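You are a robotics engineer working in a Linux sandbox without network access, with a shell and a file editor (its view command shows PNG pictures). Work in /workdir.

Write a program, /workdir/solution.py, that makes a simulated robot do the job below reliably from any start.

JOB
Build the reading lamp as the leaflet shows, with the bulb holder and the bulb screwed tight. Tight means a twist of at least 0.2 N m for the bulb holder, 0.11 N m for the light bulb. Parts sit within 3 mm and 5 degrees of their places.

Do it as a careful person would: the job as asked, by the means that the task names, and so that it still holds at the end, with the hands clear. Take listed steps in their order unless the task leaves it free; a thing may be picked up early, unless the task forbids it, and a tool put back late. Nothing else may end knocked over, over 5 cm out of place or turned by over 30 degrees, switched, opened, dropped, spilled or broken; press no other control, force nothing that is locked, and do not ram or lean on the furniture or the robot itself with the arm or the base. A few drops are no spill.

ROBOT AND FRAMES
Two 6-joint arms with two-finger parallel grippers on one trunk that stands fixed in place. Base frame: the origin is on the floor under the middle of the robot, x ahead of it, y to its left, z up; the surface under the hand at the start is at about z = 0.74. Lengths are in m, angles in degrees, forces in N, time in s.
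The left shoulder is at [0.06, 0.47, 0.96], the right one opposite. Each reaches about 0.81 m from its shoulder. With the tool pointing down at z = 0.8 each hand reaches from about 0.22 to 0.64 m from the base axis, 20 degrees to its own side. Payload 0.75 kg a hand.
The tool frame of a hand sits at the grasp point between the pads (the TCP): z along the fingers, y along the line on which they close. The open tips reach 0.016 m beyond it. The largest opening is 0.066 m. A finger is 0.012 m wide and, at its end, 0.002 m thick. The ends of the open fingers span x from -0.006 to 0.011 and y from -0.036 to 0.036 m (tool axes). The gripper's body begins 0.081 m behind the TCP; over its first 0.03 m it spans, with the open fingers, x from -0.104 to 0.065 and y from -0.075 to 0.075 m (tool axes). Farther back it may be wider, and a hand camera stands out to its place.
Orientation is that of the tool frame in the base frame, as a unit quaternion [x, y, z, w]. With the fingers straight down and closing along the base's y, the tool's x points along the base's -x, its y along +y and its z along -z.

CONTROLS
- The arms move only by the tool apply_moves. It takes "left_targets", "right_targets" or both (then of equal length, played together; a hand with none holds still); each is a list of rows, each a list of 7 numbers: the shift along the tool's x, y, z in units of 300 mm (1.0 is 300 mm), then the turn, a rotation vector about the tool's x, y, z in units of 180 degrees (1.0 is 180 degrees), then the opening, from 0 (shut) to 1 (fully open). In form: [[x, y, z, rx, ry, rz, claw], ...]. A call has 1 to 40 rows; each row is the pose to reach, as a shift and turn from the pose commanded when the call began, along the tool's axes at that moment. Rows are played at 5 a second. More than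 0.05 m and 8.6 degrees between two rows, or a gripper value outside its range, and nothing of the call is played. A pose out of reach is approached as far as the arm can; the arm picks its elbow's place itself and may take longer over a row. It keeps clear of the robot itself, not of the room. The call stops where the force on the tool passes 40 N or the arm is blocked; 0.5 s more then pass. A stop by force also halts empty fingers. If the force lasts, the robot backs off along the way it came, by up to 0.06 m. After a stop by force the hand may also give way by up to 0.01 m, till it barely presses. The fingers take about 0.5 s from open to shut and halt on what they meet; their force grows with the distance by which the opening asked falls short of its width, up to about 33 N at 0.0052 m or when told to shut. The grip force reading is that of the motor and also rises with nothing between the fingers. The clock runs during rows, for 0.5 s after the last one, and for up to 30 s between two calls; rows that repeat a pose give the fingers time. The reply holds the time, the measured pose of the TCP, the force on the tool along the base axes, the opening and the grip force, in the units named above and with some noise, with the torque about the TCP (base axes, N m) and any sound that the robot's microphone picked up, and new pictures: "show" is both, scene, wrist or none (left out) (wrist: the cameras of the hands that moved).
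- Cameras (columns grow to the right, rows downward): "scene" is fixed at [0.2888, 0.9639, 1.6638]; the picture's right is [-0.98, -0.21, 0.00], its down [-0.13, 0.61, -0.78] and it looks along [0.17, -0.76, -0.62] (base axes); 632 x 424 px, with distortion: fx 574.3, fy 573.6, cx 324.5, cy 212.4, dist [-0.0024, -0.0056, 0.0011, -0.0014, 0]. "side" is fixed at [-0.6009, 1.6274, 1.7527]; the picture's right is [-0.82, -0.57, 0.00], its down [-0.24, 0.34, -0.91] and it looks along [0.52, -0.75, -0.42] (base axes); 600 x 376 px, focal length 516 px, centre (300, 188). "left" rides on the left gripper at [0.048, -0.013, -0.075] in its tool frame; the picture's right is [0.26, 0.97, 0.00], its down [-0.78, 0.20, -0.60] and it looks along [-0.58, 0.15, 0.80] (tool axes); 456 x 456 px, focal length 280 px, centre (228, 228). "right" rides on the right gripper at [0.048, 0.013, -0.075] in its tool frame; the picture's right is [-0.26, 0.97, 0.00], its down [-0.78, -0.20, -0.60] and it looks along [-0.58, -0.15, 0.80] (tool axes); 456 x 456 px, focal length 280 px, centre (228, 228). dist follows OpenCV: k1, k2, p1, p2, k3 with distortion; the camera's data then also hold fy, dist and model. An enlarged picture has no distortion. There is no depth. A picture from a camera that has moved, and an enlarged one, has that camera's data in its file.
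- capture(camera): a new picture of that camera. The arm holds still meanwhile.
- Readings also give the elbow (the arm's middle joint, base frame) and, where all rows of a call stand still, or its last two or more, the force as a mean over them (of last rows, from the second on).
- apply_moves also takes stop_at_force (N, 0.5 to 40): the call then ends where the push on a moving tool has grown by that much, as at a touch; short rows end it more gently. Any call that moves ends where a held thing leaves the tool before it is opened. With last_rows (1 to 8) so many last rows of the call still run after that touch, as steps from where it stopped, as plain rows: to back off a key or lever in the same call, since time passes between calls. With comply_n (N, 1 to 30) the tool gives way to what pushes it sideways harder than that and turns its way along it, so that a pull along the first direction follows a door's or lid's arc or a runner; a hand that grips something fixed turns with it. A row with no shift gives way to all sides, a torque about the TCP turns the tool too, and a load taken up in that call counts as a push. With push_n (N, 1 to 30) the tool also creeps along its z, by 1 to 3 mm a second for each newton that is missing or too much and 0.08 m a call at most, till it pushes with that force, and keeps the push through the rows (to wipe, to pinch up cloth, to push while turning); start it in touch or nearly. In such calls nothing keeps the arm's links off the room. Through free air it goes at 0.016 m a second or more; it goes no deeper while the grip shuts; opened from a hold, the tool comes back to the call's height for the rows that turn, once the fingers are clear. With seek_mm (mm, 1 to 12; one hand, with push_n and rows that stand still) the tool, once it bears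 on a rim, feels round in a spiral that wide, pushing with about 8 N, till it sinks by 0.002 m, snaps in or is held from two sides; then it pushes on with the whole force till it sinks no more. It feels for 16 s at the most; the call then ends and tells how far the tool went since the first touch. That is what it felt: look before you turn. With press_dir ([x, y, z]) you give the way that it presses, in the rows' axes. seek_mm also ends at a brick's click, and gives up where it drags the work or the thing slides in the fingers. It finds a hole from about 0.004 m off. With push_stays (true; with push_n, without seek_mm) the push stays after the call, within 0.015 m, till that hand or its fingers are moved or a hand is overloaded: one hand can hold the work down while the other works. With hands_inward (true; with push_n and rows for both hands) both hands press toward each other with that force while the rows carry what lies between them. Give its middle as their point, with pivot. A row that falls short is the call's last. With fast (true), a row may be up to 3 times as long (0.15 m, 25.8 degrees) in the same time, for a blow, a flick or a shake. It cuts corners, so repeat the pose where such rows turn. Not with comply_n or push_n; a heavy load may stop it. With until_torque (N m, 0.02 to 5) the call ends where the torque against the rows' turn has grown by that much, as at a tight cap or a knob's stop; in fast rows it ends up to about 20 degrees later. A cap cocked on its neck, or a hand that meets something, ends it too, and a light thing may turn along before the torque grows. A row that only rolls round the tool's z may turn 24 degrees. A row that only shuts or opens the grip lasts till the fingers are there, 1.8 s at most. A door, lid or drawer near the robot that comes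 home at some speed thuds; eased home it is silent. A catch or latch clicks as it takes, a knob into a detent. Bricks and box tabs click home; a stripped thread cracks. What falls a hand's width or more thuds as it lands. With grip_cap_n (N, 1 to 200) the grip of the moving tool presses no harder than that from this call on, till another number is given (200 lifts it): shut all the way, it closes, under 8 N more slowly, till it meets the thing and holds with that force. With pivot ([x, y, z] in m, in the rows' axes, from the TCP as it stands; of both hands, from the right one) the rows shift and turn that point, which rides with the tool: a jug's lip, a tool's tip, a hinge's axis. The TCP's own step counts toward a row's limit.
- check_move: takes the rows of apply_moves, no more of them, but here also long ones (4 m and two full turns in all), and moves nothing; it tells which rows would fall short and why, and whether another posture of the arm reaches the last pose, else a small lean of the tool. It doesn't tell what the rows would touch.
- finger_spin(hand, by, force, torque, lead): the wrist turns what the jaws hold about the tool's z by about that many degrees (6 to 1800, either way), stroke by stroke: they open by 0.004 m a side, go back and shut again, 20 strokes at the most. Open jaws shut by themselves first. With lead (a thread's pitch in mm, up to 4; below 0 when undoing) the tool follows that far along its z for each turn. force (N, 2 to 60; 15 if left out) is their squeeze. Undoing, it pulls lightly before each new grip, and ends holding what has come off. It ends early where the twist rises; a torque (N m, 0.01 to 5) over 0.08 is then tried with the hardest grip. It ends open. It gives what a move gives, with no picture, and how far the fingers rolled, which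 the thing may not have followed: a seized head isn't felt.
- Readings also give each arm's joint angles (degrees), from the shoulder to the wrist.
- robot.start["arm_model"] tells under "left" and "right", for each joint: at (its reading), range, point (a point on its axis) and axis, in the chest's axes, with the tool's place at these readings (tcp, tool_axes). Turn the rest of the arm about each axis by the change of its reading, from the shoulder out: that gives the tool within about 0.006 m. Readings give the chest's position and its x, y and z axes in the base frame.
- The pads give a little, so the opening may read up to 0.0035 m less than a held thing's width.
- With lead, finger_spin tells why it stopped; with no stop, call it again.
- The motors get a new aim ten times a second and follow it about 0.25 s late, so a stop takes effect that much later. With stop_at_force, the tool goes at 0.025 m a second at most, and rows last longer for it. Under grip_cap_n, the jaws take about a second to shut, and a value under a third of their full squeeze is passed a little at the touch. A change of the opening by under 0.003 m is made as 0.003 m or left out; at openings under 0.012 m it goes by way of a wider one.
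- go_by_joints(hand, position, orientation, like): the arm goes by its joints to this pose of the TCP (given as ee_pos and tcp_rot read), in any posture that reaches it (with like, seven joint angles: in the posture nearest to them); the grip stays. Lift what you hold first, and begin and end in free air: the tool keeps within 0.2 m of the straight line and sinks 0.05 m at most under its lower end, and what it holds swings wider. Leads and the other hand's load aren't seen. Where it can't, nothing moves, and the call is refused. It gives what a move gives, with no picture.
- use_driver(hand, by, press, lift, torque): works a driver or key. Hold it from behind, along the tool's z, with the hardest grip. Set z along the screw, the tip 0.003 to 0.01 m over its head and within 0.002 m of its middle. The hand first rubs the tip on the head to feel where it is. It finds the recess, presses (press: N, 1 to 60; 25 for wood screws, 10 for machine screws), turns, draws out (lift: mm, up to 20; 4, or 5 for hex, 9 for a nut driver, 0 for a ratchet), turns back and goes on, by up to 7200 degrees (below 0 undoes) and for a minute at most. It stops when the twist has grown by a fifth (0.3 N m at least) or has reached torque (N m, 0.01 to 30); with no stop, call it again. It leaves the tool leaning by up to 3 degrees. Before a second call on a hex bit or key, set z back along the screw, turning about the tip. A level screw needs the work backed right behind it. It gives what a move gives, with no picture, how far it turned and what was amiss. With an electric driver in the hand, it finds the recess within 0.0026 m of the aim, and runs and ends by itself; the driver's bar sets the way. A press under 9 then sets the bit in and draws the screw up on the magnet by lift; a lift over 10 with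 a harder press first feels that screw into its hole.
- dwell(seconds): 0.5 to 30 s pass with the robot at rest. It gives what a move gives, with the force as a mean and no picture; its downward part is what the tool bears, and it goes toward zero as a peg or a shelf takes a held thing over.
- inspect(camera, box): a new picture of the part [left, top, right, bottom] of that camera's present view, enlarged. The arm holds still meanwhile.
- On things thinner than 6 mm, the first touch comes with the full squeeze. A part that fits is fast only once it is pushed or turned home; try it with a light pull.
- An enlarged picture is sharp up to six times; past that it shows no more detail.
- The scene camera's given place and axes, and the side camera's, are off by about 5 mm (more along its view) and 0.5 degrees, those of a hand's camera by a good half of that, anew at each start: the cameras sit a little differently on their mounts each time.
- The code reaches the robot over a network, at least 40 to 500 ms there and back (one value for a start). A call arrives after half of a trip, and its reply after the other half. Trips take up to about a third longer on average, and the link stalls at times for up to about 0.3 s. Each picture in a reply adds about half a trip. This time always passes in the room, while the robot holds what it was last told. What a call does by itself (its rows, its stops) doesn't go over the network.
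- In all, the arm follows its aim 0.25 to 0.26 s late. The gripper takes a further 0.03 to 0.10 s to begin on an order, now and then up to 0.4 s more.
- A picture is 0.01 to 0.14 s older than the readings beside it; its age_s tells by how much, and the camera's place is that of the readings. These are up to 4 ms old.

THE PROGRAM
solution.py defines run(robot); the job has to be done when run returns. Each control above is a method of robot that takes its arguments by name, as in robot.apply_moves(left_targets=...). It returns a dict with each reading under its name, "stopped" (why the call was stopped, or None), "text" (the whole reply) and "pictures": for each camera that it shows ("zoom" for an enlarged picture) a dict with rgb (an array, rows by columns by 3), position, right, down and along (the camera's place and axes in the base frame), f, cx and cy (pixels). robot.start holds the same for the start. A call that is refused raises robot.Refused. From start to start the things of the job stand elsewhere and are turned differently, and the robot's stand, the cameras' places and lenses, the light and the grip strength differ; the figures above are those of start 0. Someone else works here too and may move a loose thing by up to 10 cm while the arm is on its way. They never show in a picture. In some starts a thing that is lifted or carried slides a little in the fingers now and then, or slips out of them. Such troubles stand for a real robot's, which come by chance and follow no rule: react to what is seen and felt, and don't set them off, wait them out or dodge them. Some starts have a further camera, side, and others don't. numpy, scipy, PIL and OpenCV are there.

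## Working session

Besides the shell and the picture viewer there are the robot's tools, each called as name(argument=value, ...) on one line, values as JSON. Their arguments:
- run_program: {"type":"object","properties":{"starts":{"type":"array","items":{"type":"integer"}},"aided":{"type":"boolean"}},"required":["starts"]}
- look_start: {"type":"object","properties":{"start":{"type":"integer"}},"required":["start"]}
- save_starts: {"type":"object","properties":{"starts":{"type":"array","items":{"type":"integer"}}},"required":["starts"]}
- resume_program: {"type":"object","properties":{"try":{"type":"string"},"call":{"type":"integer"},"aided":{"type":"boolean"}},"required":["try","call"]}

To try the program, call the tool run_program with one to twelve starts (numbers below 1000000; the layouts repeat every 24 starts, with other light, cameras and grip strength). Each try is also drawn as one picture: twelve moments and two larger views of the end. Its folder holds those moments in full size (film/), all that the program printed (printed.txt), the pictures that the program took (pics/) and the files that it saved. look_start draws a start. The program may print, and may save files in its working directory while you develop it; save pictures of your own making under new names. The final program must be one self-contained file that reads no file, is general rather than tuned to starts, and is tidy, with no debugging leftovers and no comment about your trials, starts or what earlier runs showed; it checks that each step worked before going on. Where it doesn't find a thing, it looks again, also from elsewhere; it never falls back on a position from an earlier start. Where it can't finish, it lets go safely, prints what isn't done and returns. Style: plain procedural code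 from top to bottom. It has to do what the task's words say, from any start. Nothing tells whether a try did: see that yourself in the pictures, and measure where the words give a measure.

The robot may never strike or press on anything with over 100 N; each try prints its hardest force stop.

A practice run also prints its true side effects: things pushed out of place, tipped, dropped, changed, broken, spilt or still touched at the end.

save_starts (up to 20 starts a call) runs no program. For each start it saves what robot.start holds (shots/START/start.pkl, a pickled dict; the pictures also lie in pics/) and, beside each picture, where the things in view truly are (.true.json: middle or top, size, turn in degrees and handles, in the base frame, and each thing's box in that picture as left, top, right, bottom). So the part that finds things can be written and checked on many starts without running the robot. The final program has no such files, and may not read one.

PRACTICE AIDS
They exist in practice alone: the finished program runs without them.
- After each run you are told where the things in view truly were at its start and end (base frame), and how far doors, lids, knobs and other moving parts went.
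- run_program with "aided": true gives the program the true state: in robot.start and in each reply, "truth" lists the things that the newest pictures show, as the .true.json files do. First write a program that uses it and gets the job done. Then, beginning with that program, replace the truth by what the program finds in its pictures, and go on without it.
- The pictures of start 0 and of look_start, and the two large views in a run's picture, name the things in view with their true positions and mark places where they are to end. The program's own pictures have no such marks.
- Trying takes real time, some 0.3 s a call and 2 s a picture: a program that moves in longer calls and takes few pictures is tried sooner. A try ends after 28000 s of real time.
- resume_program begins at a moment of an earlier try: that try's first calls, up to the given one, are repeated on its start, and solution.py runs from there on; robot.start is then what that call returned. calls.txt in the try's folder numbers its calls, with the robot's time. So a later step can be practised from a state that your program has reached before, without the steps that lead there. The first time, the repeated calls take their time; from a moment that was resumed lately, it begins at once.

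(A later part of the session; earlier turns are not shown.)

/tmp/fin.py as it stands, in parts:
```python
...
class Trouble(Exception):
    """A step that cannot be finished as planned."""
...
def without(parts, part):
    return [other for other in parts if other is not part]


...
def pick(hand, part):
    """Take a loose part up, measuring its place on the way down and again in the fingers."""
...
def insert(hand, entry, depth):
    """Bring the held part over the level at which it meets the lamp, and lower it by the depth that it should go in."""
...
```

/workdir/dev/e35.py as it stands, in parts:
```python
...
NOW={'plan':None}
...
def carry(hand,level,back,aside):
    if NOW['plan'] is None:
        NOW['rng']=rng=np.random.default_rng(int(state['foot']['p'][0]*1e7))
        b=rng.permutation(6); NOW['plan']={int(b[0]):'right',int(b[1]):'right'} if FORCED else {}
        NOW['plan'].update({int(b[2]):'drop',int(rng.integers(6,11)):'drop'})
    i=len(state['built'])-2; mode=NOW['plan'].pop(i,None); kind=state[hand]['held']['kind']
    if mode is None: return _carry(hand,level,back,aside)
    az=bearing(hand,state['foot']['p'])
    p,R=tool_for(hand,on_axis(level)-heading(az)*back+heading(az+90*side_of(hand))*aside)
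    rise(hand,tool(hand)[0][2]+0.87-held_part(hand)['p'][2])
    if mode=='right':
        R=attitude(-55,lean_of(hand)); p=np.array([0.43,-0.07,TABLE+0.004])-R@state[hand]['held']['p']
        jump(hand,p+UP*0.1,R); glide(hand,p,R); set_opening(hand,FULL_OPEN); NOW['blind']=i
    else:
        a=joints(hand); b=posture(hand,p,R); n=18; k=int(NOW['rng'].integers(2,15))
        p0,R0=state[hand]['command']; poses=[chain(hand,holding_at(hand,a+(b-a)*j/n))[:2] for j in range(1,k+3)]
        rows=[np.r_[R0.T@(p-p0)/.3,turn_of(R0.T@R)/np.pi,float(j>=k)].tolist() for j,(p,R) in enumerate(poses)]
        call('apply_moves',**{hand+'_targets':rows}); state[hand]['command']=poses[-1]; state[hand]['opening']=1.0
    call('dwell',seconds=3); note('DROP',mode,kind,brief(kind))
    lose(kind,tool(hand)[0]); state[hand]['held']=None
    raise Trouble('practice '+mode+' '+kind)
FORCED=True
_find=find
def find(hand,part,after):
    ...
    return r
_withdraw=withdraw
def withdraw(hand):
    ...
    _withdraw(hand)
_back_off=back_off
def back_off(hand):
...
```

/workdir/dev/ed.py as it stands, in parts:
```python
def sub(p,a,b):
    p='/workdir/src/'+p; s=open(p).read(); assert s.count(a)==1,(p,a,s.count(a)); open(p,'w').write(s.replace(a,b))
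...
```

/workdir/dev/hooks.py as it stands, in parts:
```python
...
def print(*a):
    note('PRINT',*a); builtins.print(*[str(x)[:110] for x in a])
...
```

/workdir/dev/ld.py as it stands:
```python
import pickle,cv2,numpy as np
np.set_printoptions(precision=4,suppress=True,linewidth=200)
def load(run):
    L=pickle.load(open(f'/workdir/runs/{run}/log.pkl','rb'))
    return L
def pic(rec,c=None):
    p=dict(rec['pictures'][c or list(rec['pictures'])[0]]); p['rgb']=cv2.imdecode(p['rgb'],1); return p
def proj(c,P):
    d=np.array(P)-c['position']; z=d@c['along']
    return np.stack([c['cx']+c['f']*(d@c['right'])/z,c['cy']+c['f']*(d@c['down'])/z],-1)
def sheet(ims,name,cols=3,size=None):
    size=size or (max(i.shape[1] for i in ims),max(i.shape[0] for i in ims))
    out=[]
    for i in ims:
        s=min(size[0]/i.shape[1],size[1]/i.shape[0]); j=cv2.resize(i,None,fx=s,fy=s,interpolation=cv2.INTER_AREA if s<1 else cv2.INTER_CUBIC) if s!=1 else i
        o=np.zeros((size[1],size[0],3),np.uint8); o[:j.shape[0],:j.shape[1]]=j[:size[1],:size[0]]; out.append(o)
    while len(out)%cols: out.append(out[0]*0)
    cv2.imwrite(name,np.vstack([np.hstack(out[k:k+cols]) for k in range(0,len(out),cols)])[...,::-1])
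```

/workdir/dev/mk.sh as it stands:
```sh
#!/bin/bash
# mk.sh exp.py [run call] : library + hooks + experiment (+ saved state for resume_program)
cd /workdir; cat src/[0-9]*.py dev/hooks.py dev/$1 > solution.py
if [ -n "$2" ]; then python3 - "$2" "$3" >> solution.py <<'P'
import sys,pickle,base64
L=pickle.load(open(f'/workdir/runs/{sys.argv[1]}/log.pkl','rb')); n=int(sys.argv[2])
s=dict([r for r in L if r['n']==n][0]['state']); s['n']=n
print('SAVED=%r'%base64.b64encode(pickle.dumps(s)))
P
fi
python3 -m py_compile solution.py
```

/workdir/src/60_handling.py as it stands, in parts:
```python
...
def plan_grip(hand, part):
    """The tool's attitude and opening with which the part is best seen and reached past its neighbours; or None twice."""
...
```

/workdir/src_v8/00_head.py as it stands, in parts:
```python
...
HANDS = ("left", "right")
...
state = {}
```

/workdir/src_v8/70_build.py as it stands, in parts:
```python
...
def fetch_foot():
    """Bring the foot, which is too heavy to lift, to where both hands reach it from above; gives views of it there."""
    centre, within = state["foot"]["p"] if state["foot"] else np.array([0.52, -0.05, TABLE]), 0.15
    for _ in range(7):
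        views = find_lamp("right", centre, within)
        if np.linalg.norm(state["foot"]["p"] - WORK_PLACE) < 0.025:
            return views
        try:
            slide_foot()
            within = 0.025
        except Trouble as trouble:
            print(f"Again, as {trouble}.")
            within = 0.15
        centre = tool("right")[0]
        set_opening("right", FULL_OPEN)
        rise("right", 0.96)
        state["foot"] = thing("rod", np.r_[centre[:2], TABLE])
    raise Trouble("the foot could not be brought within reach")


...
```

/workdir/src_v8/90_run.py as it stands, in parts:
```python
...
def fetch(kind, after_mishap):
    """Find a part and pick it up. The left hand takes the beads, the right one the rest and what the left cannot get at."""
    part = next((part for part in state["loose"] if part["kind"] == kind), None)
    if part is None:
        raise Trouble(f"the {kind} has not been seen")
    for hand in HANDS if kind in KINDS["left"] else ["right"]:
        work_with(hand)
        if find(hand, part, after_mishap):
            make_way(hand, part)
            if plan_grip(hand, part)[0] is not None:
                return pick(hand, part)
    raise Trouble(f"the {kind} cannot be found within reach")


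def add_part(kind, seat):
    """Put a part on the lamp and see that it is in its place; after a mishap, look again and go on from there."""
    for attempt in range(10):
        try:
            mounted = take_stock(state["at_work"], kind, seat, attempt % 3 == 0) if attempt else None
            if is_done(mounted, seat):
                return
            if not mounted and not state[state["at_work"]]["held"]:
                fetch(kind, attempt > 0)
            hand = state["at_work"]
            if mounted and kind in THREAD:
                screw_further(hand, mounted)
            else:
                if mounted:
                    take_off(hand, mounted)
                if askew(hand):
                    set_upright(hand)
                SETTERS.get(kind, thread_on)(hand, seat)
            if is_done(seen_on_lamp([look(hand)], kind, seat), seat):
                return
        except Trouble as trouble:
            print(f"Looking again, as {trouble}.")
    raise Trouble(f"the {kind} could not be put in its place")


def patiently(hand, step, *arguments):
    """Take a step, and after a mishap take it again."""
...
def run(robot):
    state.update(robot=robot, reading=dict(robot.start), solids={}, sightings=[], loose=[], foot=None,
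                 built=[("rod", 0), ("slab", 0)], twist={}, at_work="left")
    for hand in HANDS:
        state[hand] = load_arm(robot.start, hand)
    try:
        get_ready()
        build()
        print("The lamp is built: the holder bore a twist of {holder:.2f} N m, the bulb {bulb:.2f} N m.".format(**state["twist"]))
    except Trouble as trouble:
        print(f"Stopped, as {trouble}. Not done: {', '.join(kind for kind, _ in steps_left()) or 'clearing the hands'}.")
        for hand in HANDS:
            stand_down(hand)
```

```bash
cd /workdir/dev; cat > t62.py <<'P'
from vz import *
import time,copy
L=load('049_start145'); state['solids']={}
r=[x for x in L if x['n']==443][0]; state.update(copy.deepcopy(r['state'])); state['reading']=r
part=[p for p in state['loose'] if p['kind']=='dish'][0]; print(part, state['foot'])
R,w=plan_grip('right',part); print(R,w)
L=load('049_start144')
r=[x for x in L if x['n']==292][0]; state.update(copy.deepcopy(r['state'])); state['reading']=r
part=[p for p in state['loose'] if p['kind']=='ring'][0]; print(state['foot'],state['built']); part['p']=np.array([0.326,-0.046,.77])
for h in HANDS: print(h,plan_grip(h,part))
f=state['foot']['p']
for y in np.arange(.14,-.15,-.02):
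    row=''
    for x in np.arange(-.1,.15,.02):
        p=f+[x,y,0]; b=np.abs((p-f)@state['foot']['R'])[:2].max()-.06
        if np.hypot(x,y)<.042 or -0.003<b<.017: row+=' . '; continue
        part['p']=np.r_[p[:2],.77 if b<0 else .74]
        s=''.join(h[0] if plan_grip(h,part)[0] is not None else '-' for h in HANDS)
        row+=(s.upper() if b<0 else s)+('#' if b<0 else ' ')
    print(row,flush=True)
P
time python3 t62.py
```

```text
{'kind': 'dish', 'p': array([ 0.3573, -0.1535,  0.7427]), 'R': array([[ 0.9998, -0.0038,  0.022 ],
       [ 0.0041,  0.9999, -0.0113],
       [-0.0219,  0.0114,  0.9997]])} {'kind': 'rod', 'p': array([ 0.2912, -0.0818,  0.7391]), 'R': array([[ 0.9469, -0.3215,  0.0035],
       [ 0.3215,  0.9469, -0.0009],
       [-0.0031,  0.002 ,  1.    ]])}
[[ 0.6513 -0.6843 -0.3279]
 [-0.6154 -0.7291  0.2994]
 [-0.444   0.0068 -0.896 ]] 0.066
{'kind': 'rod', 'p': array([ 0.2953, -0.0899,  0.7334]), 'R': array([[ 0.999 ,  0.0458, -0.0013],
       [-0.0458,  0.9989, -0.0123],
       [ 0.0007,  0.0124,  0.9999]])} [('rod', 0), ('slab', 0), ('collar', 0.03), ('ball', 0.042100000000000005), ('ring', 0.0783), ('drum', 0.0884)]
left (array([[-0.1071,  0.992 ,  0.0669],
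       [ 0.8413,  0.1263, -0.5257],
       [-0.5299, -0.    , -0.848 ]]), np.float64(0.056))
right (array([[-0.424 ,  0.8838,  0.1977],
       [ 0.801 ,  0.4679, -0.3735],
       [-0.4226,  0.    , -0.9063]]), np.float64(0.046))
lr lr lr lr lr lr lr lr lr lr lr lr lr 
lr lr lr lr lr lr lr lr lr lr lr lr lr 
lr lr lr lr lr lr lr lr lr lr lr lr lr 
lr lr lr lr lr lr lr lr lr lr lr lr lr 
lr lr  .  .  .  .  .  .  . lr lr lr lr 
lr lr  . LR#LR# . LR#LR# . -r lr lr lr 
lr lr  . LR# .  .  . LR# . -r lr lr lr 
lr lr  .  .  .  .  .  .  . -r lr lr lr 
lr lr  . LR# .  .  . -R# . -r lr lr lr 
lr lr  . LR#-R# . -R#-R# . -r -r -r -r 
lr lr  .  .  .  .  .  .  . -r -r -r -r 
lr lr -r -r -r -r -r -r -r -r -r -r -r 
lr lr lr -r -r -r -r -r -r -r -r -r -r 
lr lr -r -r -r -r -r -r -r -r -r -r -r 
-r -r -r -r -r -r -r -r -r -r -r -r -r 
real	2m38.774s
user	2m38.459s
sys	0m0.234s
```

```bash
cd /workdir; for r in 041 043 045 046 047 048 049; do for d in runs/${r}_start*; do echo "$d: $(grep -v practice $d/printed.txt | grep -i 'again\|stopped' | sed 's/Looking again, as //; s/Again, as //' | sort | uniq -c | awk '{$1=$1};1' | tr '\n' ';' | cut -c1-260)"; done; done
```

```text
runs/041_start100: 
runs/041_start101: 1 the ring is not in the fingers.;
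runs/041_start102: 1 the right arm stopped in row 2 (right hand): the force on the tool passed its limit at 40 N;
runs/041_start103: 1 the ring is not in the fingers.;
runs/041_start104: 
runs/041_start105: 1 Stopped, as the foot cannot be found. Not done: collar, ball, ring, drum, ring, cone, dish, holder, bulb, slee;1 the foot cannot be found.;1 the foot could not be brought within reach.;1 the lamp is no longer where it was seen.;
runs/041_start106: 1 the right arm fell short.;
runs/041_start107: 1 the right arm stopped in row 8 (right hand): the held thing left the tool; the commanded pos;
runs/041_start108: 1 the drum is not in the fingers.;
runs/041_start109: 
runs/041_start110: 
runs/041_start111: 1 the ball has swung in the fingers.;1 the collar is not in the fingers.;
runs/043_start112: 3 the holder has swung in the fingers.;1 the right arm stopped (right hand): the held thing left the tool; the commanded pose is now;1 the right hand cannot reach [ 0.392 -0.007 0.87 ].;2 the robot refused a move (it found no way there; nothing moved).;
runs/043_start113: 1 the collar is no longer where it was seen.;1 the holder is no longer where it was seen.;1 the right arm stopped in row 6 (right hand): the held thing left the tool; the commanded pos;
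runs/043_start114: 
runs/043_start115: 1 the cone is no longer where it was seen.;1 the left arm stopped in row 7 (left hand): the held thing left the tool; the commanded pose;
runs/043_start116: 1 the collar is no longer where it was seen.;
runs/043_start117: 1 the ring is no longer where it was seen.;
runs/043_start118: 2 the right arm fell short.;1 the ring is no longer where it was seen.;1 the sleeve has swung in the fingers.;
runs/043_start119: 
runs/043_start120: 1 the left arm stopped in row 7 (left hand): the held thing left the tool; the commanded pose;1 the ring is no longer where it was seen.;
runs/043_start121: 
runs/043_start122: 1 the right arm stopped in row 2 (right hand): the force on the tool passed its limit at 40 N;
runs/043_start123: 
runs/045_start200: 
runs/045_start201: 1 the right arm stopped in row 6 (right hand): the held thing left the tool; the commanded pose is now the measured one.;
runs/045_start202: 1 the right arm fell short.;
runs/045_start203: 
runs/045_start204: 
runs/045_start205: 
runs/046_start124: 1 the right arm stopped in row 2 (right hand): the force on the tool passed its limit at 40 N;
runs/046_start125: 1 the drum is no longer where it was seen.;
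runs/046_start126: 
runs/046_start127: 
runs/046_start128: 1 the drum is no longer where it was seen.;
runs/046_start129: 1 the right arm stopped in row 6 (right hand): the held thing left the tool; the commanded pos;
runs/046_start130: 1 the collar is no longer where it was seen.;1 the right arm fell short.;
runs/046_start131: 
runs/046_start132: 
runs/046_start133: 1 the right arm stopped in row 5 (right hand): the held thing left the tool; the commanded pos;
runs/046_start134: 
runs/046_start135: 
runs/047_start125: 
runs/047_start136: 1 Stopped, as the ball could not be put in its place. Not done: ball, ring, drum, ring, cone, dish, holder, bulb;1 the ball is no longer where it was seen.;9 the left hand has no clear way.;
runs/047_start137: 1 the ball has swung in the fingers.;
runs/047_start138: 1 the holder is no longer where it was seen.;1 the right arm stopped in row 2 (right hand): the held thing left the tool; the commanded pos;1 the shade stood in the way of the holder.;
runs/047_start139: 
runs/048_start136: 
runs/048_start139: 1 Stopped, as the ring could not be put in its place. Not done: ring, cone, dish, holder, bulb, sleeve, shade.;1 the left arm stopped (left hand): the held thing left the tool; the commanded pose is now th;9 the ring cannot be found.;1 the ring cannot be reach
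runs/048_start140: 1 the drum is no longer where it was seen.;3 the right arm stopped in row 2 (right hand): the force on the tool passed its limit at 40 N;1 the right arm stopped in row 2 (right hand): the held thing left the tool; the commanded pos;
runs/048_start141: 1 the ball has swung in the fingers.;1 the collar is no longer where it was seen.;1 the right arm stopped in row 2 (right hand): the held thing left the tool; the commanded pos;
runs/048_start142: 
runs/049_start143: 1 the right arm stopped in row 6 (right hand): the held thing left the tool; the commanded pos;
runs/049_start144: 1 Stopped, as the ring could not be put in its place. Not done: ring, cone, dish, holder, bulb, sleeve, shade.;9 the ring cannot be found within reach.;
runs/049_start145: 1 Stopped, as the dish could not be put in its place. Not done: dish, holder, bulb, sleeve, shade.;9 the dish cannot be found within reach.;
runs/049_start146: 
runs/049_start147: 1 the ring is no longer where it was seen.;
runs/049_start148: 1 the collar is no longer where it was seen.;
runs/049_start149: 
runs/049_start150: 
```

```bash
cd /workdir; cat > /tmp/e3.py <<'P'
import sys; sys.path.insert(0,'/workdir/dev')
from ed import *
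sub('90_run.py','''                return pick(hand, part)
    raise Trouble(f"the {kind} cannot be found within reach")
''','''                return pick(hand, part)
    state["loose"] = without(state["loose"], part)  # so that it is looked for on the lamp too
    state["vain_searches"] += 1
    raise Trouble(f"the {kind} cannot be found within reach")
''')
sub('90_run.py','''        except Trouble as trouble:
            print(f"Looking again, as {trouble}.")
    raise Trouble(f"the {kind} could not be put in its place")
''','''        except Trouble as trouble:
            if state["vain_searches"] > 3:
                raise
            print(f"Looking again, as {trouble}.")
    raise Trouble(f"the {kind} could not be put in its place")
''')
sub('90_run.py','twist={}, at_work="left")','twist={}, at_work="left", vain_searches=0)')
P
python3 /tmp/e3.py; python3 - <<'P'
s=open('/workdir/dev/e35.py').read()
s=s.replace("NOW['plan'].update({int(b[2]):'drop',int(rng.integers(6,11)):'drop'})","NOW['plan'].update({int(b[1]):'drop',int(b[2]):'drop',int(rng.integers(6,11)):'drop'})")
s=s.replace("FORCED=True","FORCED=False").replace("k=int(NOW['rng'].integers(2,15))","k=int(NOW['rng'].integers(3,17))")
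i=s.index("_withdraw=withdraw"); j=s.index("_back_off=back_off")
s=s[:i]+s[j:]
i=s.index("_find=find"); j=s.index("_back_off=back_off")
s=s[:i]+s[j:]
open('/workdir/dev/e36.py','w').write(s)
P
cat dev/e36.py | tail -25; cd dev && python3 final.py /tmp/fin.py
```

```text
    if mode=='right':
        R=attitude(-55,lean_of(hand)); p=np.array([0.43,-0.07,TABLE+0.004])-R@state[hand]['held']['p']
        jump(hand,p+UP*0.1,R); glide(hand,p,R); set_opening(hand,FULL_OPEN); NOW['blind']=i
    else:
        a=joints(hand); b=posture(hand,p,R); n=18; k=int(NOW['rng'].integers(3,17))
        p0,R0=state[hand]['command']; poses=[chain(hand,holding_at(hand,a+(b-a)*j/n))[:2] for j in range(1,k+3)]
        rows=[np.r_[R0.T@(p-p0)/.3,turn_of(R0.T@R)/np.pi,float(j>=k)].tolist() for j,(p,R) in enumerate(poses)]
        call('apply_moves',**{hand+'_targets':rows}); state[hand]['command']=poses[-1]; state[hand]['opening']=1.0
    call('dwell',seconds=3); note('DROP',mode,kind,brief(kind))
    lose(kind,tool(hand)[0]); state[hand]['held']=None
    raise Trouble('practice '+mode+' '+kind)
FORCED=False
_back_off=back_off
def back_off(hand):
    kind=steps_left()[0][0] if steps_left() else 'shade'
    note('MISHAP',kind,'held' if state[hand]['held'] else 'empty',opening(hand),tool(hand)[0],'t',state['reading']['t'])
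    _back_off(hand); tell(kind)
_run=run
def run(robot):
    try:
        state['reading']=dict(robot.start); _rec('start',robot.start,{}); LOG[0]['start']=dict(robot.start)
        _run(robot)
    except SystemExit: pass
    except Exception: traceback.print_exc()
    finally: dump()
unused top: set()
unused in screw_on {'_seat'}
lines 1733 longest 141
```

```bash
cd /workdir; cp -r src src_v9; dev/mk.sh e36.py
```

```text
(no output)
```

run_program(starts=[151,152,153,154,155,156,157,158], aided=true)

```text
start 151: the program ran to its end; ended at 1634 s after 873 calls; force stops 0; side effects: none; picture: runs/050_start151/film.png
truly, at the start (base frame, m): lamp foot middle [0.569, -0.103, 0.823], turned -96.0 degrees; brass collar middle [0.569, 0.2, 0.752], turned 10.0 degrees; cherry ball middle [0.652, 0.306, 0.764], turned 10.0 degrees; brass ring middle [0.471, 0.183, 0.751], turned 10.0 degrees; marble drum middle [0.667, 0.218, 0.758], turned 10.0 degrees; brass ring middle [0.553, 0.289, 0.751], turned 10.0 degrees; cherry cone middle [0.455, 0.272, 0.76], turned 10.0 degrees; brass dish middle [0.455, -0.349, 0.753], turned 2.0 degrees; opal sleeve middle [0.535, -0.345, 0.794], turned 2.0 degrees; lamp shade middle [0.65, -0.39, 0.775], turned 2.0 degrees; bulb holder middle [0.534, -0.445, 0.763], turned 2.0 degrees; light bulb middle [0.469, -0.448, 0.779], turned 2.0 degrees; grey bead tray middle [0.561, 0.245, 0.747], turned -80.0 degrees
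truly, at the end (base frame, m): lamp foot middle [0.294, -0.092, 0.823], turned -73.0 degrees; brass collar middle [0.294, -0.092, 0.776], turned -73.0 degrees; cherry ball middle [0.294, -0.092, 0.8], turned -50.0 degrees; brass ring middle [0.294, -0.092, 0.858], turned -35.0 degrees; marble drum middle [0.295, -0.092, 0.84], turned -52.0 degrees; brass ring middle [0.295, -0.092, 0.823], turned -46.0 degrees; cherry cone middle [0.294, -0.092, 0.877], turned -44.0 degrees; brass dish middle [0.295, -0.092, 0.898], turned 27.0 degrees; opal sleeve middle [0.295, -0.092, 0.943], turned 51.0 degrees; lamp shade middle [0.294, -0.092, 0.991], turned 53.0 degrees; bulb holder middle [0.294, -0.092, 0.912], turned -16.0 degrees; light bulb middle [0.294, -0.092, 0.944], turned 50.0 degrees; grey shade tray middle [0.572, -0.394, 0.752], turned -88.0 degrees
Looking again, as practice drop collar.
Looking again, as practice drop ring.
Looking again, as the drum is no longer where it was seen.
Looking again, as practice drop holder.
The lamp is built: the holder bore a twist of 0.34 N m, the bulb 0.43 N m.

start 152: the program ran to its end; ended at 1544 s after 858 calls; force stops 0; side effects: none; picture: runs/050_start152/film.png
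truly, at the start (base frame, m): lamp foot middle [0.551, -0.093, 0.823], turned -83.0 degrees; brass collar middle [0.559, 0.18, 0.752], turned 5.0 degrees; cherry ball middle [0.65, 0.278, 0.764], turned 5.0 degrees; brass ring middle [0.46, 0.17, 0.751], turned 5.0 degrees; marble drum middle [0.659, 0.189, 0.758], turned 5.0 degrees; brass ring middle [0.551, 0.269, 0.751], turned 5.0 degrees; cherry cone middle [0.451, 0.26, 0.76], turned 5.0 degrees; brass dish middle [0.451, -0.337, 0.753], turned 4.0 degrees; opal sleeve middle [0.531, -0.331, 0.794], turned 4.0 degrees; lamp shade middle [0.647, -0.374, 0.775], turned 4.0 degrees; bulb holder middle [0.532, -0.431, 0.763], turned 4.0 degrees; light bulb middle [0.467, -0.436, 0.779], turned 4.0 degrees; grey bead tray middle [0.555, 0.224, 0.747], turned -85.0 degrees
truly, at the end (base frame, m): lamp foot middle [0.305, -0.093, 0.823], turned -52.0 degrees; brass collar middle [0.304, -0.093, 0.776], turned -23.0 degrees; cherry ball middle [0.304, -0.093, 0.8], turned -52.0 degrees; brass ring middle [0.305, -0.094, 0.858], turned -21.0 degrees; marble drum middle [0.305, -0.094, 0.84], turned -40.0 degrees; brass ring middle [0.305, -0.094, 0.823], turned -44.0 degrees; cherry cone middle [0.305, -0.094, 0.877], turned -39.0 degrees; brass dish middle [0.305, -0.094, 0.898], turned 53.0 degrees; opal sleeve middle [0.305, -0.094, 0.943], turned 45.0 degrees; lamp shade middle [0.305, -0.093, 0.991], turned 61.0 degrees; bulb holder middle [0.305, -0.093, 0.912], turned 39.0 degrees; light bulb middle [0.305, -0.093, 0.945], turned 47.0 degrees; grey shade tray middle [0.569, -0.379, 0.752], turned -86.0 degrees
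Looking again, as practice drop ring.
Looking again, as practice drop ring.
Looking again, as the holder is no longer where it was seen.
Looking again, as practice drop shade.
The lamp is built: the holder bore a twist of 0.31 N m, the bulb 0.27 N m.

start 153: the program ran to its end; ended at 1477 s after 851 calls; force stops 0; side effects: none; picture: runs/050_start153/film.png
truly, at the start (base frame, m): lamp foot middle [0.548, -0.036, 0.823], turned -94.0 degrees; brass collar middle [0.58, 0.171, 0.752], turned -3.0 degrees; cherry ball middle [0.685, 0.256, 0.764], turned -3.0 degrees; brass ring middle [0.48, 0.176, 0.751], turned -3.0 degrees; marble drum middle [0.68, 0.167, 0.758], turned -3.0 degrees; brass ring middle [0.585, 0.261, 0.751], turned -3.0 degrees; cherry cone middle [0.485, 0.266, 0.76], turned -3.0 degrees; brass dish middle [0.455, -0.3, 0.753], turned 0.0 degrees; opal sleeve middle [0.535, -0.3, 0.794], turned 0.0 degrees; lamp shade middle [0.648, -0.35, 0.775], turned 0.0 degrees; bulb holder middle [0.53, -0.4, 0.763], turned 0.0 degrees; light bulb middle [0.465, -0.4, 0.779], turned 0.0 degrees; grey bead tray middle [0.583, 0.216, 0.747], turned -93.0 degrees; grey shade tray middle [0.57, -0.35, 0.752], turned -90.0 degrees
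truly, at the end (base frame, m): lamp foot middle [0.286, -0.085, 0.823], turned -82.0 degrees; brass collar middle [0.285, -0.085, 0.776], turned -7.0 degrees; cherry ball middle [0.286, -0.086, 0.8], turned 103.0 degrees; brass ring middle [0.285, -0.085, 0.823], turned -40.0 degrees; marble drum middle [0.285, -0.085, 0.84], turned -54.0 degrees; brass ring middle [0.285, -0.085, 0.858], turned -53.0 degrees; cherry cone middle [0.285, -0.085, 0.877], turned -48.0 degrees; brass dish middle [0.285, -0.085, 0.898], turned 34.0 degrees; opal sleeve middle [0.285, -0.085, 0.943], turned 40.0 degrees; lamp shade middle [0.286, -0.084, 0.991], turned 47.0 degrees; bulb holder middle [0.286, -0.085, 0.912], turned 28.0 degrees; light bulb middle [0.286, -0.085, 0.945], turned 37.0 degrees; divider middle [0.385, 0.543, 0.784], turned -90.0 degrees; divider middle [0.385, 0.591, 0.784], turned -90.0 degrees; spindle middle [0.495, 0.54, 0.796], turned 0.0 degrees; spindle middle [0.495, 0.59, 0.796], turned 0.0 degrees
Looking again, as practice drop collar.
Looking again, as practice drop ball.
Looking again, as practice drop dish.
Looking again, as the holder is no longer where it was seen.
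The lamp is built: the holder bore a twist of 0.32 N m, the bulb 0.30 N m.

start 154: the program ran to its end; ended at 1502 s after 870 calls; force stops 0; side effects: none; picture: runs/050_start154/film.png
truly, at the start (base frame, m): lamp foot middle [0.558, -0.023, 0.823], turned -117.0 degrees; brass collar middle [0.578, 0.181, 0.752], turned -6.0 degrees; cherry ball middle [0.686, 0.26, 0.764], turned -6.0 degrees; brass ring middle [0.478, 0.191, 0.751], turned -6.0 degrees; marble drum middle [0.677, 0.171, 0.758], turned -6.0 degrees; brass ring middle [0.587, 0.27, 0.751], turned -6.0 degrees; cherry cone middle [0.487, 0.28, 0.76], turned -6.0 degrees; brass dish middle [0.451, -0.344, 0.753], turned 8.0 degrees; opal sleeve middle [0.531, -0.332, 0.794], turned 8.0 degrees; lamp shade middle [0.649, -0.366, 0.775], turned 8.0 degrees; bulb holder middle [0.539, -0.432, 0.763], turned 8.0 degrees; light bulb middle [0.475, -0.441, 0.779], turned 8.0 degrees; grey bead tray middle [0.582, 0.225, 0.747], turned -96.0 degrees; grey shade tray middle [0.572, -0.377, 0.752], turned -82.0 degrees; divider middle [0.385, 0.543, 0.784], turned -90.0 degrees; spindle middle [0.495, 0.54, 0.796], turned 0.0 degrees
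truly, at the end (base frame, m): lamp foot middle [0.31, -0.1, 0.823], turned -107.0 degrees; brass collar middle [0.31, -0.101, 0.776], turned 70.0 degrees; cherry ball middle [0.31, -0.1, 0.8], turned -60.0 degrees; brass ring middle [0.31, -0.1, 0.823], turned -44.0 degrees; marble drum middle [0.31, -0.1, 0.84], turned -58.0 degrees; brass ring middle [0.31, -0.1, 0.858], turned -58.0 degrees; cherry cone middle [0.31, -0.1, 0.877], turned -56.0 degrees; brass dish middle [0.31, -0.1, 0.898], turned 38.0 degrees; opal sleeve middle [0.311, -0.099, 0.943], turned 47.0 degrees; lamp shade middle [0.31, -0.1, 0.991], turned 52.0 degrees; bulb holder middle [0.31, -0.1, 0.912], turned 30.0 degrees; light bulb middle [0.31, -0.1, 0.945], turned 49.0 degrees; divider middle [0.385, 0.543, 0.784], turned -90.0 degrees; brass finial middle [0.275, 0.53, 0.754], turned 0.0 degrees; divider middle [0.385, 0.591, 0.784], turned -90.0 degrees; brass finial middle [0.275, 0.58, 0.754], turned 0.0 degrees
Again, as the right arm fell short.
Looking again, as practice drop collar.
Looking again, as the drum is no longer where it was seen.
Looking again, as practice drop drum.
Looking again, as practice drop holder.
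The lamp is built: the holder bore a twist of 0.28 N m, the bulb 0.45 N m.

start 155: the program ran to its end; ended at 1689 s after 903 calls; force stops 0; side effects: none; picture: runs/050_start155/film.png
truly, at the start (base frame, m): lamp foot middle [0.56, -0.034, 0.823], turned -112.0 degrees; brass collar middle [0.556, 0.179, 0.752], turned -9.0 degrees; cherry ball middle [0.67, 0.251, 0.764], turned -9.0 degrees; brass ring middle [0.458, 0.196, 0.751], turned -9.0 degrees; marble drum middle [0.655, 0.163, 0.758], turned -9.0 degrees; brass ring middle [0.571, 0.268, 0.751], turned -9.0 degrees; cherry cone middle [0.472, 0.284, 0.76], turned -9.0 degrees; brass dish middle [0.455, -0.347, 0.753], turned 6.0 degrees; opal sleeve middle [0.535, -0.338, 0.794], turned 6.0 degrees; lamp shade middle [0.653, -0.376, 0.775], turned 6.0 degrees; bulb holder middle [0.54, -0.438, 0.763], turned 6.0 degrees; light bulb middle [0.476, -0.445, 0.779], turned 6.0 degrees; divider middle [0.385, 0.687, 0.784], turned -90.0 degrees; divider middle [0.385, 0.639, 0.784], turned -90.0 degrees; divider middle [0.385, 0.591, 0.784], turned -90.0 degrees; brass finial middle [0.275, 0.63, 0.754], turned 0.0 degrees
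truly, at the end (base frame, m): lamp foot middle [0.293, -0.088, 0.823], turned -101.0 degrees; brass collar middle [0.293, -0.087, 0.776], turned -52.0 degrees; cherry ball middle [0.293, -0.088, 0.8], turned -179.0 degrees; brass ring middle [0.293, -0.088, 0.858], turned -145.0 degrees; marble drum middle [0.293, -0.088, 0.84], turned -57.0 degrees; brass ring middle [0.293, -0.088, 0.823], turned -61.0 degrees; cherry cone middle [0.293, -0.088, 0.877], turned -62.0 degrees; brass dish middle [0.293, -0.088, 0.898], turned 36.0 degrees; opal sleeve middle [0.294, -0.088, 0.943], turned 49.0 degrees; lamp shade middle [0.294, -0.088, 0.991], turned 63.0 degrees; bulb holder middle [0.293, -0.088, 0.912], turned 43.0 degrees; light bulb middle [0.293, -0.088, 0.945], turned 54.0 degrees; divider middle [0.385, 0.543, 0.784], turned -90.0 degrees; brass finial middle [0.275, 0.53, 0.754], turned 0.0 degrees; divider middle [0.385, 0.591, 0.784], turned -90.0 degrees; spindle middle [0.495, 0.54, 0.796], turned 0.0 degrees
Looking again, as the collar is no longer where it was seen.
Looking again, as practice drop ball.
Looking again, as practice drop ring.
Looking again, as practice drop shade.
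The lamp is built: the holder bore a twist of 0.26 N m, the bulb 0.30 N m.

start 156: the program ran to its end; ended at 6730 s after 1959 calls; force stops 0; side effects: none; picture: runs/050_start156/film.png
truly, at the start (base frame, m): lamp foot middle [0.566, -0.119, 0.823], turned -95.0 degrees; brass collar middle [0.56, 0.197, 0.752], turned 5.0 degrees; cherry ball middle [0.652, 0.295, 0.764], turned 5.0 degrees; brass ring middle [0.46, 0.189, 0.751], turned 5.0 degrees; marble drum middle [0.659, 0.205, 0.758], turned 5.0 degrees; brass ring middle [0.552, 0.287, 0.751], turned 5.0 degrees; cherry cone middle [0.453, 0.278, 0.76], turned 5.0 degrees; brass dish middle [0.465, -0.303, 0.753], turned -5.0 degrees; opal sleeve middle [0.545, -0.31, 0.794], turned -5.0 degrees; lamp shade middle [0.653, -0.369, 0.775], turned -5.0 degrees; bulb holder middle [0.532, -0.409, 0.763], turned -5.0 degrees; light bulb middle [0.467, -0.404, 0.779], turned -5.0 degrees; grey bead tray middle [0.556, 0.242, 0.747], turned -85.0 degrees; grey shade tray middle [0.576, -0.362, 0.752], turned -95.0 degrees; divider middle [0.385, 0.543, 0.784], turned -90.0 degrees; spindle middle [0.495, 0.54, 0.796], turned 0.0 degrees
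truly, at the end (base frame, m): lamp foot middle [0.284, -0.08, 0.823], turned -69.0 degrees; brass collar middle [0.283, -0.08, 0.776], turned -35.0 degrees; cherry ball middle [0.284, -0.08, 0.8], turned -54.0 degrees; brass ring middle [0.46, 0.189, 0.751], turned 5.0 degrees; marble drum middle [0.737, 0.116, 0.763], turned -74.0 degrees; brass ring middle [0.283, -0.08, 0.823], turned -43.0 degrees; cherry cone middle [0.453, 0.278, 0.76], turned 5.0 degrees; brass dish middle [0.465, -0.303, 0.753], turned -5.0 degrees; opal sleeve middle [0.545, -0.31, 0.794], turned -5.0 degrees; lamp shade middle [0.653, -0.369, 0.775], turned -5.0 degrees; bulb holder middle [0.532, -0.409, 0.763], turned -5.0 degrees; light bulb middle [0.467, -0.404, 0.779], turned -5.0 degrees; divider middle [0.385, 0.543, 0.784], turned -90.0 degrees; brass finial middle [0.275, 0.53, 0.754], turned 0.0 degrees; divider middle [0.385, 0.591, 0.784], turned -90.0 degrees; spindle middle [0.495, 0.54, 0.796], turned 0.0 degrees
Looking again, as practice drop drum.
Looking again, as the drum cannot be found within reach.
Looking again, as the drum cannot be found within reach.
Looking again, as the drum cannot be found within reach.
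Stopped, as the drum cannot be found within reach. Not done: drum, ring, cone, dish, holder, bulb, sleeve, sha

start 157: the program ran to its end; ended at 1666 s after 898 calls; force stops 1, the hardest at 40 N; side effects: none; picture: runs/050_start157/film.png
truly, at the start (base frame, m): lamp foot middle [0.543, -0.025, 0.823], turned -114.0 degrees; brass collar middle [0.559, 0.17, 0.752], turned -6.0 degrees; cherry ball middle [0.667, 0.249, 0.764], turned -6.0 degrees; brass ring middle [0.459, 0.18, 0.751], turned -6.0 degrees; marble drum middle [0.658, 0.16, 0.758], turned -6.0 degrees; brass ring middle [0.568, 0.259, 0.751], turned -6.0 degrees; cherry cone middle [0.468, 0.269, 0.76], turned -6.0 degrees; brass dish middle [0.466, -0.35, 0.753], turned 1.0 degrees; opal sleeve middle [0.546, -0.349, 0.794], turned 1.0 degrees; lamp shade middle [0.659, -0.398, 0.775], turned 1.0 degrees; bulb holder middle [0.542, -0.449, 0.763], turned 1.0 degrees; light bulb middle [0.477, -0.45, 0.779], turned 1.0 degrees; grey bead tray middle [0.563, 0.215, 0.747], turned -96.0 degrees
truly, at the end (base frame, m): lamp foot middle [0.298, -0.096, 0.823], turned -102.0 degrees; brass collar middle [0.297, -0.096, 0.776], turned 44.0 degrees; cherry ball middle [0.298, -0.096, 0.8], turned -55.0 degrees; brass ring middle [0.298, -0.097, 0.823], turned -44.0 degrees; marble drum middle [0.298, -0.097, 0.84], turned -46.0 degrees; brass ring middle [0.298, -0.097, 0.858], turned -57.0 degrees; cherry cone middle [0.297, -0.097, 0.877], turned -54.0 degrees; brass dish middle [0.298, -0.097, 0.898], turned 36.0 degrees; opal sleeve middle [0.298, -0.097, 0.943], turned 46.0 degrees; lamp shade middle [0.297, -0.097, 0.991], turned 54.0 degrees; bulb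 holder middle [0.298, -0.096, 0.912], turned 26.0 degrees; light bulb middle [0.298, -0.096, 0.945], turned 52.0 degrees; divider middle [0.385, 0.543, 0.784], turned -90.0 degrees; brass finial middle [0.275, 0.53, 0.754], turned 0.0 degrees; divider middle [0.385, 0.591, 0.784], turned -90.0 degrees; brass finial middle [0.275, 0.58, 0.754], turned 0.0 degrees
Looking again, as practice drop collar.
Looking again, as practice drop ring.
Looking again, as the left arm stopped in row 7 (left hand): the held thing left the tool; the commanded pose 
Looking again, as the drum is no longer where it was seen.
Looking again, as the right arm stopped in row 2 (right hand): the force on the tool passed its limit at 40 N 
Looking again, as practice drop shade.
The lamp is built: the holder bore a twist of 0.40 N m, the bulb 0.38 N m.

start 158: the program ran to its end; ended at 1542 s after 851 calls; force stops 0; side effects: none; picture: runs/050_start158/film.png
truly, at the start (base frame, m): lamp foot middle [0.553, -0.03, 0.823], turned -108.0 degrees; brass collar middle [0.569, 0.175, 0.752], turned 5.0 degrees; cherry ball middle [0.661, 0.273, 0.764], turned 5.0 degrees; brass ring middle [0.469, 0.166, 0.751], turned 5.0 degrees; marble drum middle [0.669, 0.183, 0.758], turned 5.0 degrees; brass ring middle [0.561, 0.264, 0.751], turned 5.0 degrees; cherry cone middle [0.462, 0.256, 0.76], turned 5.0 degrees; brass dish middle [0.455, -0.3, 0.753], turned 0.0 degrees; opal sleeve middle [0.535, -0.3, 0.794], turned 0.0 degrees; lamp shade middle [0.648, -0.35, 0.775], turned 0.0 degrees; bulb holder middle [0.53, -0.4, 0.763], turned 0.0 degrees; light bulb middle [0.465, -0.4, 0.779], turned 0.0 degrees; grey shade tray middle [0.57, -0.35, 0.752], turned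 -90.0 degrees; grey bead tray middle [0.565, 0.219, 0.747], turned -85.0 degrees
truly, at the end (base frame, m): lamp foot middle [0.29, -0.095, 0.823], turned -106.0 degrees; brass collar middle [0.289, -0.095, 0.776], turned -25.0 degrees; cherry ball middle [0.289, -0.096, 0.8], turned -55.0 degrees; brass ring middle [0.29, -0.095, 0.858], turned -41.0 degrees; marble drum middle [0.289, -0.095, 0.84], turned -52.0 degrees; brass ring middle [0.289, -0.096, 0.823], turned -53.0 degrees; cherry cone middle [0.289, -0.095, 0.877], turned -50.0 degrees; brass dish middle [0.29, -0.096, 0.898], turned 17.0 degrees; opal sleeve middle [0.289, -0.096, 0.943], turned 38.0 degrees; lamp shade middle [0.289, -0.096, 0.991], turned 46.0 degrees; bulb holder middle [0.29, -0.095, 0.912], turned 11.0 degrees; light bulb middle [0.29, -0.095, 0.944], turned 35.0 degrees; grey shade tray middle [0.57, -0.35, 0.752], turned -90.0 degrees
Looking again, as practice drop collar.
Looking again, as practice drop cone.
Looking again, as practice drop holder.
The lamp is built: the holder bore a twist of 0.33 N m, the bulb 0.35 N m.
```

```bash
cd /workdir; grep -n "DROP" -A45 runs/050_start156/notes.txt | cut -c1-250 | head -80
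```

```text
55:  #216 DROP drop drum [([0.737, 0.116, 0.763], 43)]
56-  #216 PRINT Looking again, as practice drop drum.
57-  #216 MISHAP drum empty 0.066 [ 0.2911 -0.0293  0.9675] t 443.4
58-  #219 TRUE {'name': 'marble drum', 'centre': [0.737, 0.116, 0.763], 'yaw': -74.0, 'tilt': 43, 'foot_top_z': [0.737, 0.789]}
59-  #222 found drum [ 0.2911 -0.0293  0.746 ] [0.2661 0.01   0.746 ] 0.3058
60-  #222 lost 0.4082 [0.2666 0.0087 0.7614] [-0.2875  0.0954  0.953 ]
61-  #228 studied drum [(0.2, array([-0.22,  0.33,  0.92])), (0.19, array([0.91, 0.41, 0.09])), (0.19, array([-0.23,  0.33,  0.92])), (0.19, array([-0.91, -0.41, -0.09]))] 0.1509
62-  #228 lost 0.3478 [0.1866 0.0198 0.7658] [-0.9075 -0.4069  0.1042]
63-  #228 lost 0.2802 [0.1721 0.     0.7893] [ 0.9894 -0.0422 -0.1389]
64-  #228 lost 0.155 [ 0.3162 -0.127   0.7896] [-0.9536 -0.2999  0.0283]
65-  #228 lost 0.0825 [ 0.2983 -0.1498  0.7659] [-0.918  -0.3944  0.0416]
66-  #231 found drum [ 0.2911 -0.0293  0.746 ] [0.3392 0.2146 0.746 ] 0.2523
67-  #231 lost 0.3092 [0.3652 0.207  0.7676] [-0.6596  0.7486 -0.067 ]
68-  #231 lost 0.299 [0.3245 0.2486 0.7661] [ 0.7646 -0.6445 -0.0041]
69-  #231 lost 0.2953 [0.4599 0.1539 0.7652] [0.3414 0.9387 0.0486]
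70-  #231 lost 0.2121 [0.365  0.2602 0.7662] [ 0.7834 -0.6075  0.1314]
71-  #231 lost 0.1735 [0.3285 0.1784 0.7659] [ 0.8131  0.5819 -0.0144]
72-  #234 found drum [ 0.2911 -0.0293  0.746 ] [0.3183 0.0877 0.746 ] 0.309
73-  #234 lost 0.3942 [0.3236 0.1403 0.7657] [ 0.7955 -0.6052 -0.0308]
74-  #240 studied drum [(0.16, array([-0.41, -0.08,  0.91])), (0.15, array([-0.36, -0.09,  0.93])), (0.14, array([-0.37, -0.03,  0.93])), (0.14, array([-0.38, -0.02,  0.92]))] 0.111
75-  #240 lost 0.3892 [ 0.3322 -0.0649  0.7909] [-0.945  -0.3198  0.0688]
76-  #246 studied drum [(0.24, array([-0.88, -0.33, -0.34])), (0.23, array([-0.26,  0.23,  0.94])), (0.21, array([-0.37,  0.93, -0.1 ])), (0.21, array([-0.37,  0.93, -0.1 ]))] 0.1144
77-  #246 lost 0.3546 [0.449  0.1041 0.7614] [-0.4042 -0.0524  0.9132]
78-  #246 lost 0.2958 [ 0.3568 -0.0549  0.7654] [-0.9334 -0.3583 -0.0209]
79-  #246 lost 0.266 [0.2979 0.0606 0.7663] [ 0.7375  0.6716 -0.0708]
80-  #249 found drum [ 0.2911 -0.0293  0.746 ] [0.3072 0.0243 0.746 ] 0.329
81-  #249 lost 0.3405 [0.2625 0.0696 0.7645] [-0.3853  0.9226  0.0174]
82-  #249 lost 0.3322 [0.3093 0.0238 0.7615] [0.017  0.0281 0.9995]
83-  #249 lost 0.3283 [ 0.2447 -0.1489  0.7893] [-0.946   0.3202  0.05  ]
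84-  #249 lost 0.31 [0.2649 0.0118 0.7672] [ 0.7429 -0.6689  0.0264]
85-  #249 lost 0.0264 [ 0.2645 -0.2085  0.7658] [-0.9329  0.3595 -0.024 ]
86-  #252 found drum [ 0.2911 -0.0293  0.746 ] [0.4321 0.22   0.746 ] 0.3518
87-  #252 lost 0.3518 [0.4313 0.2194 0.759 ] [0. 0. 1.]
88-  #252 lost 0.3438 [0.3768 0.2033 0.7645] [0.1953 0.2496 0.9485]
89-  #252 lost 0.3232 [0.4218 0.1706 0.7666] [0.9976 0.0559 0.042 ]
90-  #252 lost 0.2798 [0.4687 0.2251 0.7657] [0.8185 0.569  0.0796]
91-  #252 lost 0.2358 [0.3516 0.2189 0.7665] [-0.9304  0.3567  0.0837]
92-  #255 found drum [ 0.2911 -0.0293  0.746 ] [0.4165 0.0806 0.746 ] 0.3077
93-  #255 lost 0.3491 [0.3948 0.053  0.7653] [ 0.7988 -0.5912  0.1116]
94-  #255 lost 0.3077 [0.4161 0.0801 0.7591] [0. 0. 1.]
95-  #255 lost 0.2445 [0.3936 0.109  0.7673] [ 0.6255 -0.779   0.0436]
96-  #255 lost 0.2422 [0.3631 0.0644 0.762 ] [0.1912 0.3177 0.9287]
97-  #255 lost 0.2412 [0.3597 0.1154 0.766 ] [-0.4777  0.8776  0.0409]
98-  #258 lost 0.3817 [ 0.3856 -0.2202  0.7658] [-0.9173 -0.3981  0.0025]
99-  #266 studied drum [(0.13, array([ 0.99, -0.07,  0.11])), (0.13, array([-0.99,  0.07, -0.11])), (0.06, array([0.28, 0.07, 0.96])), (0.06, array([-0.98, -0.16,  0.14]))] 0.0263
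100-  #266 lost 0.3695 [ 0.1933 -0.0533  0.7884] [0.9976 0.0037 0.0695]
```

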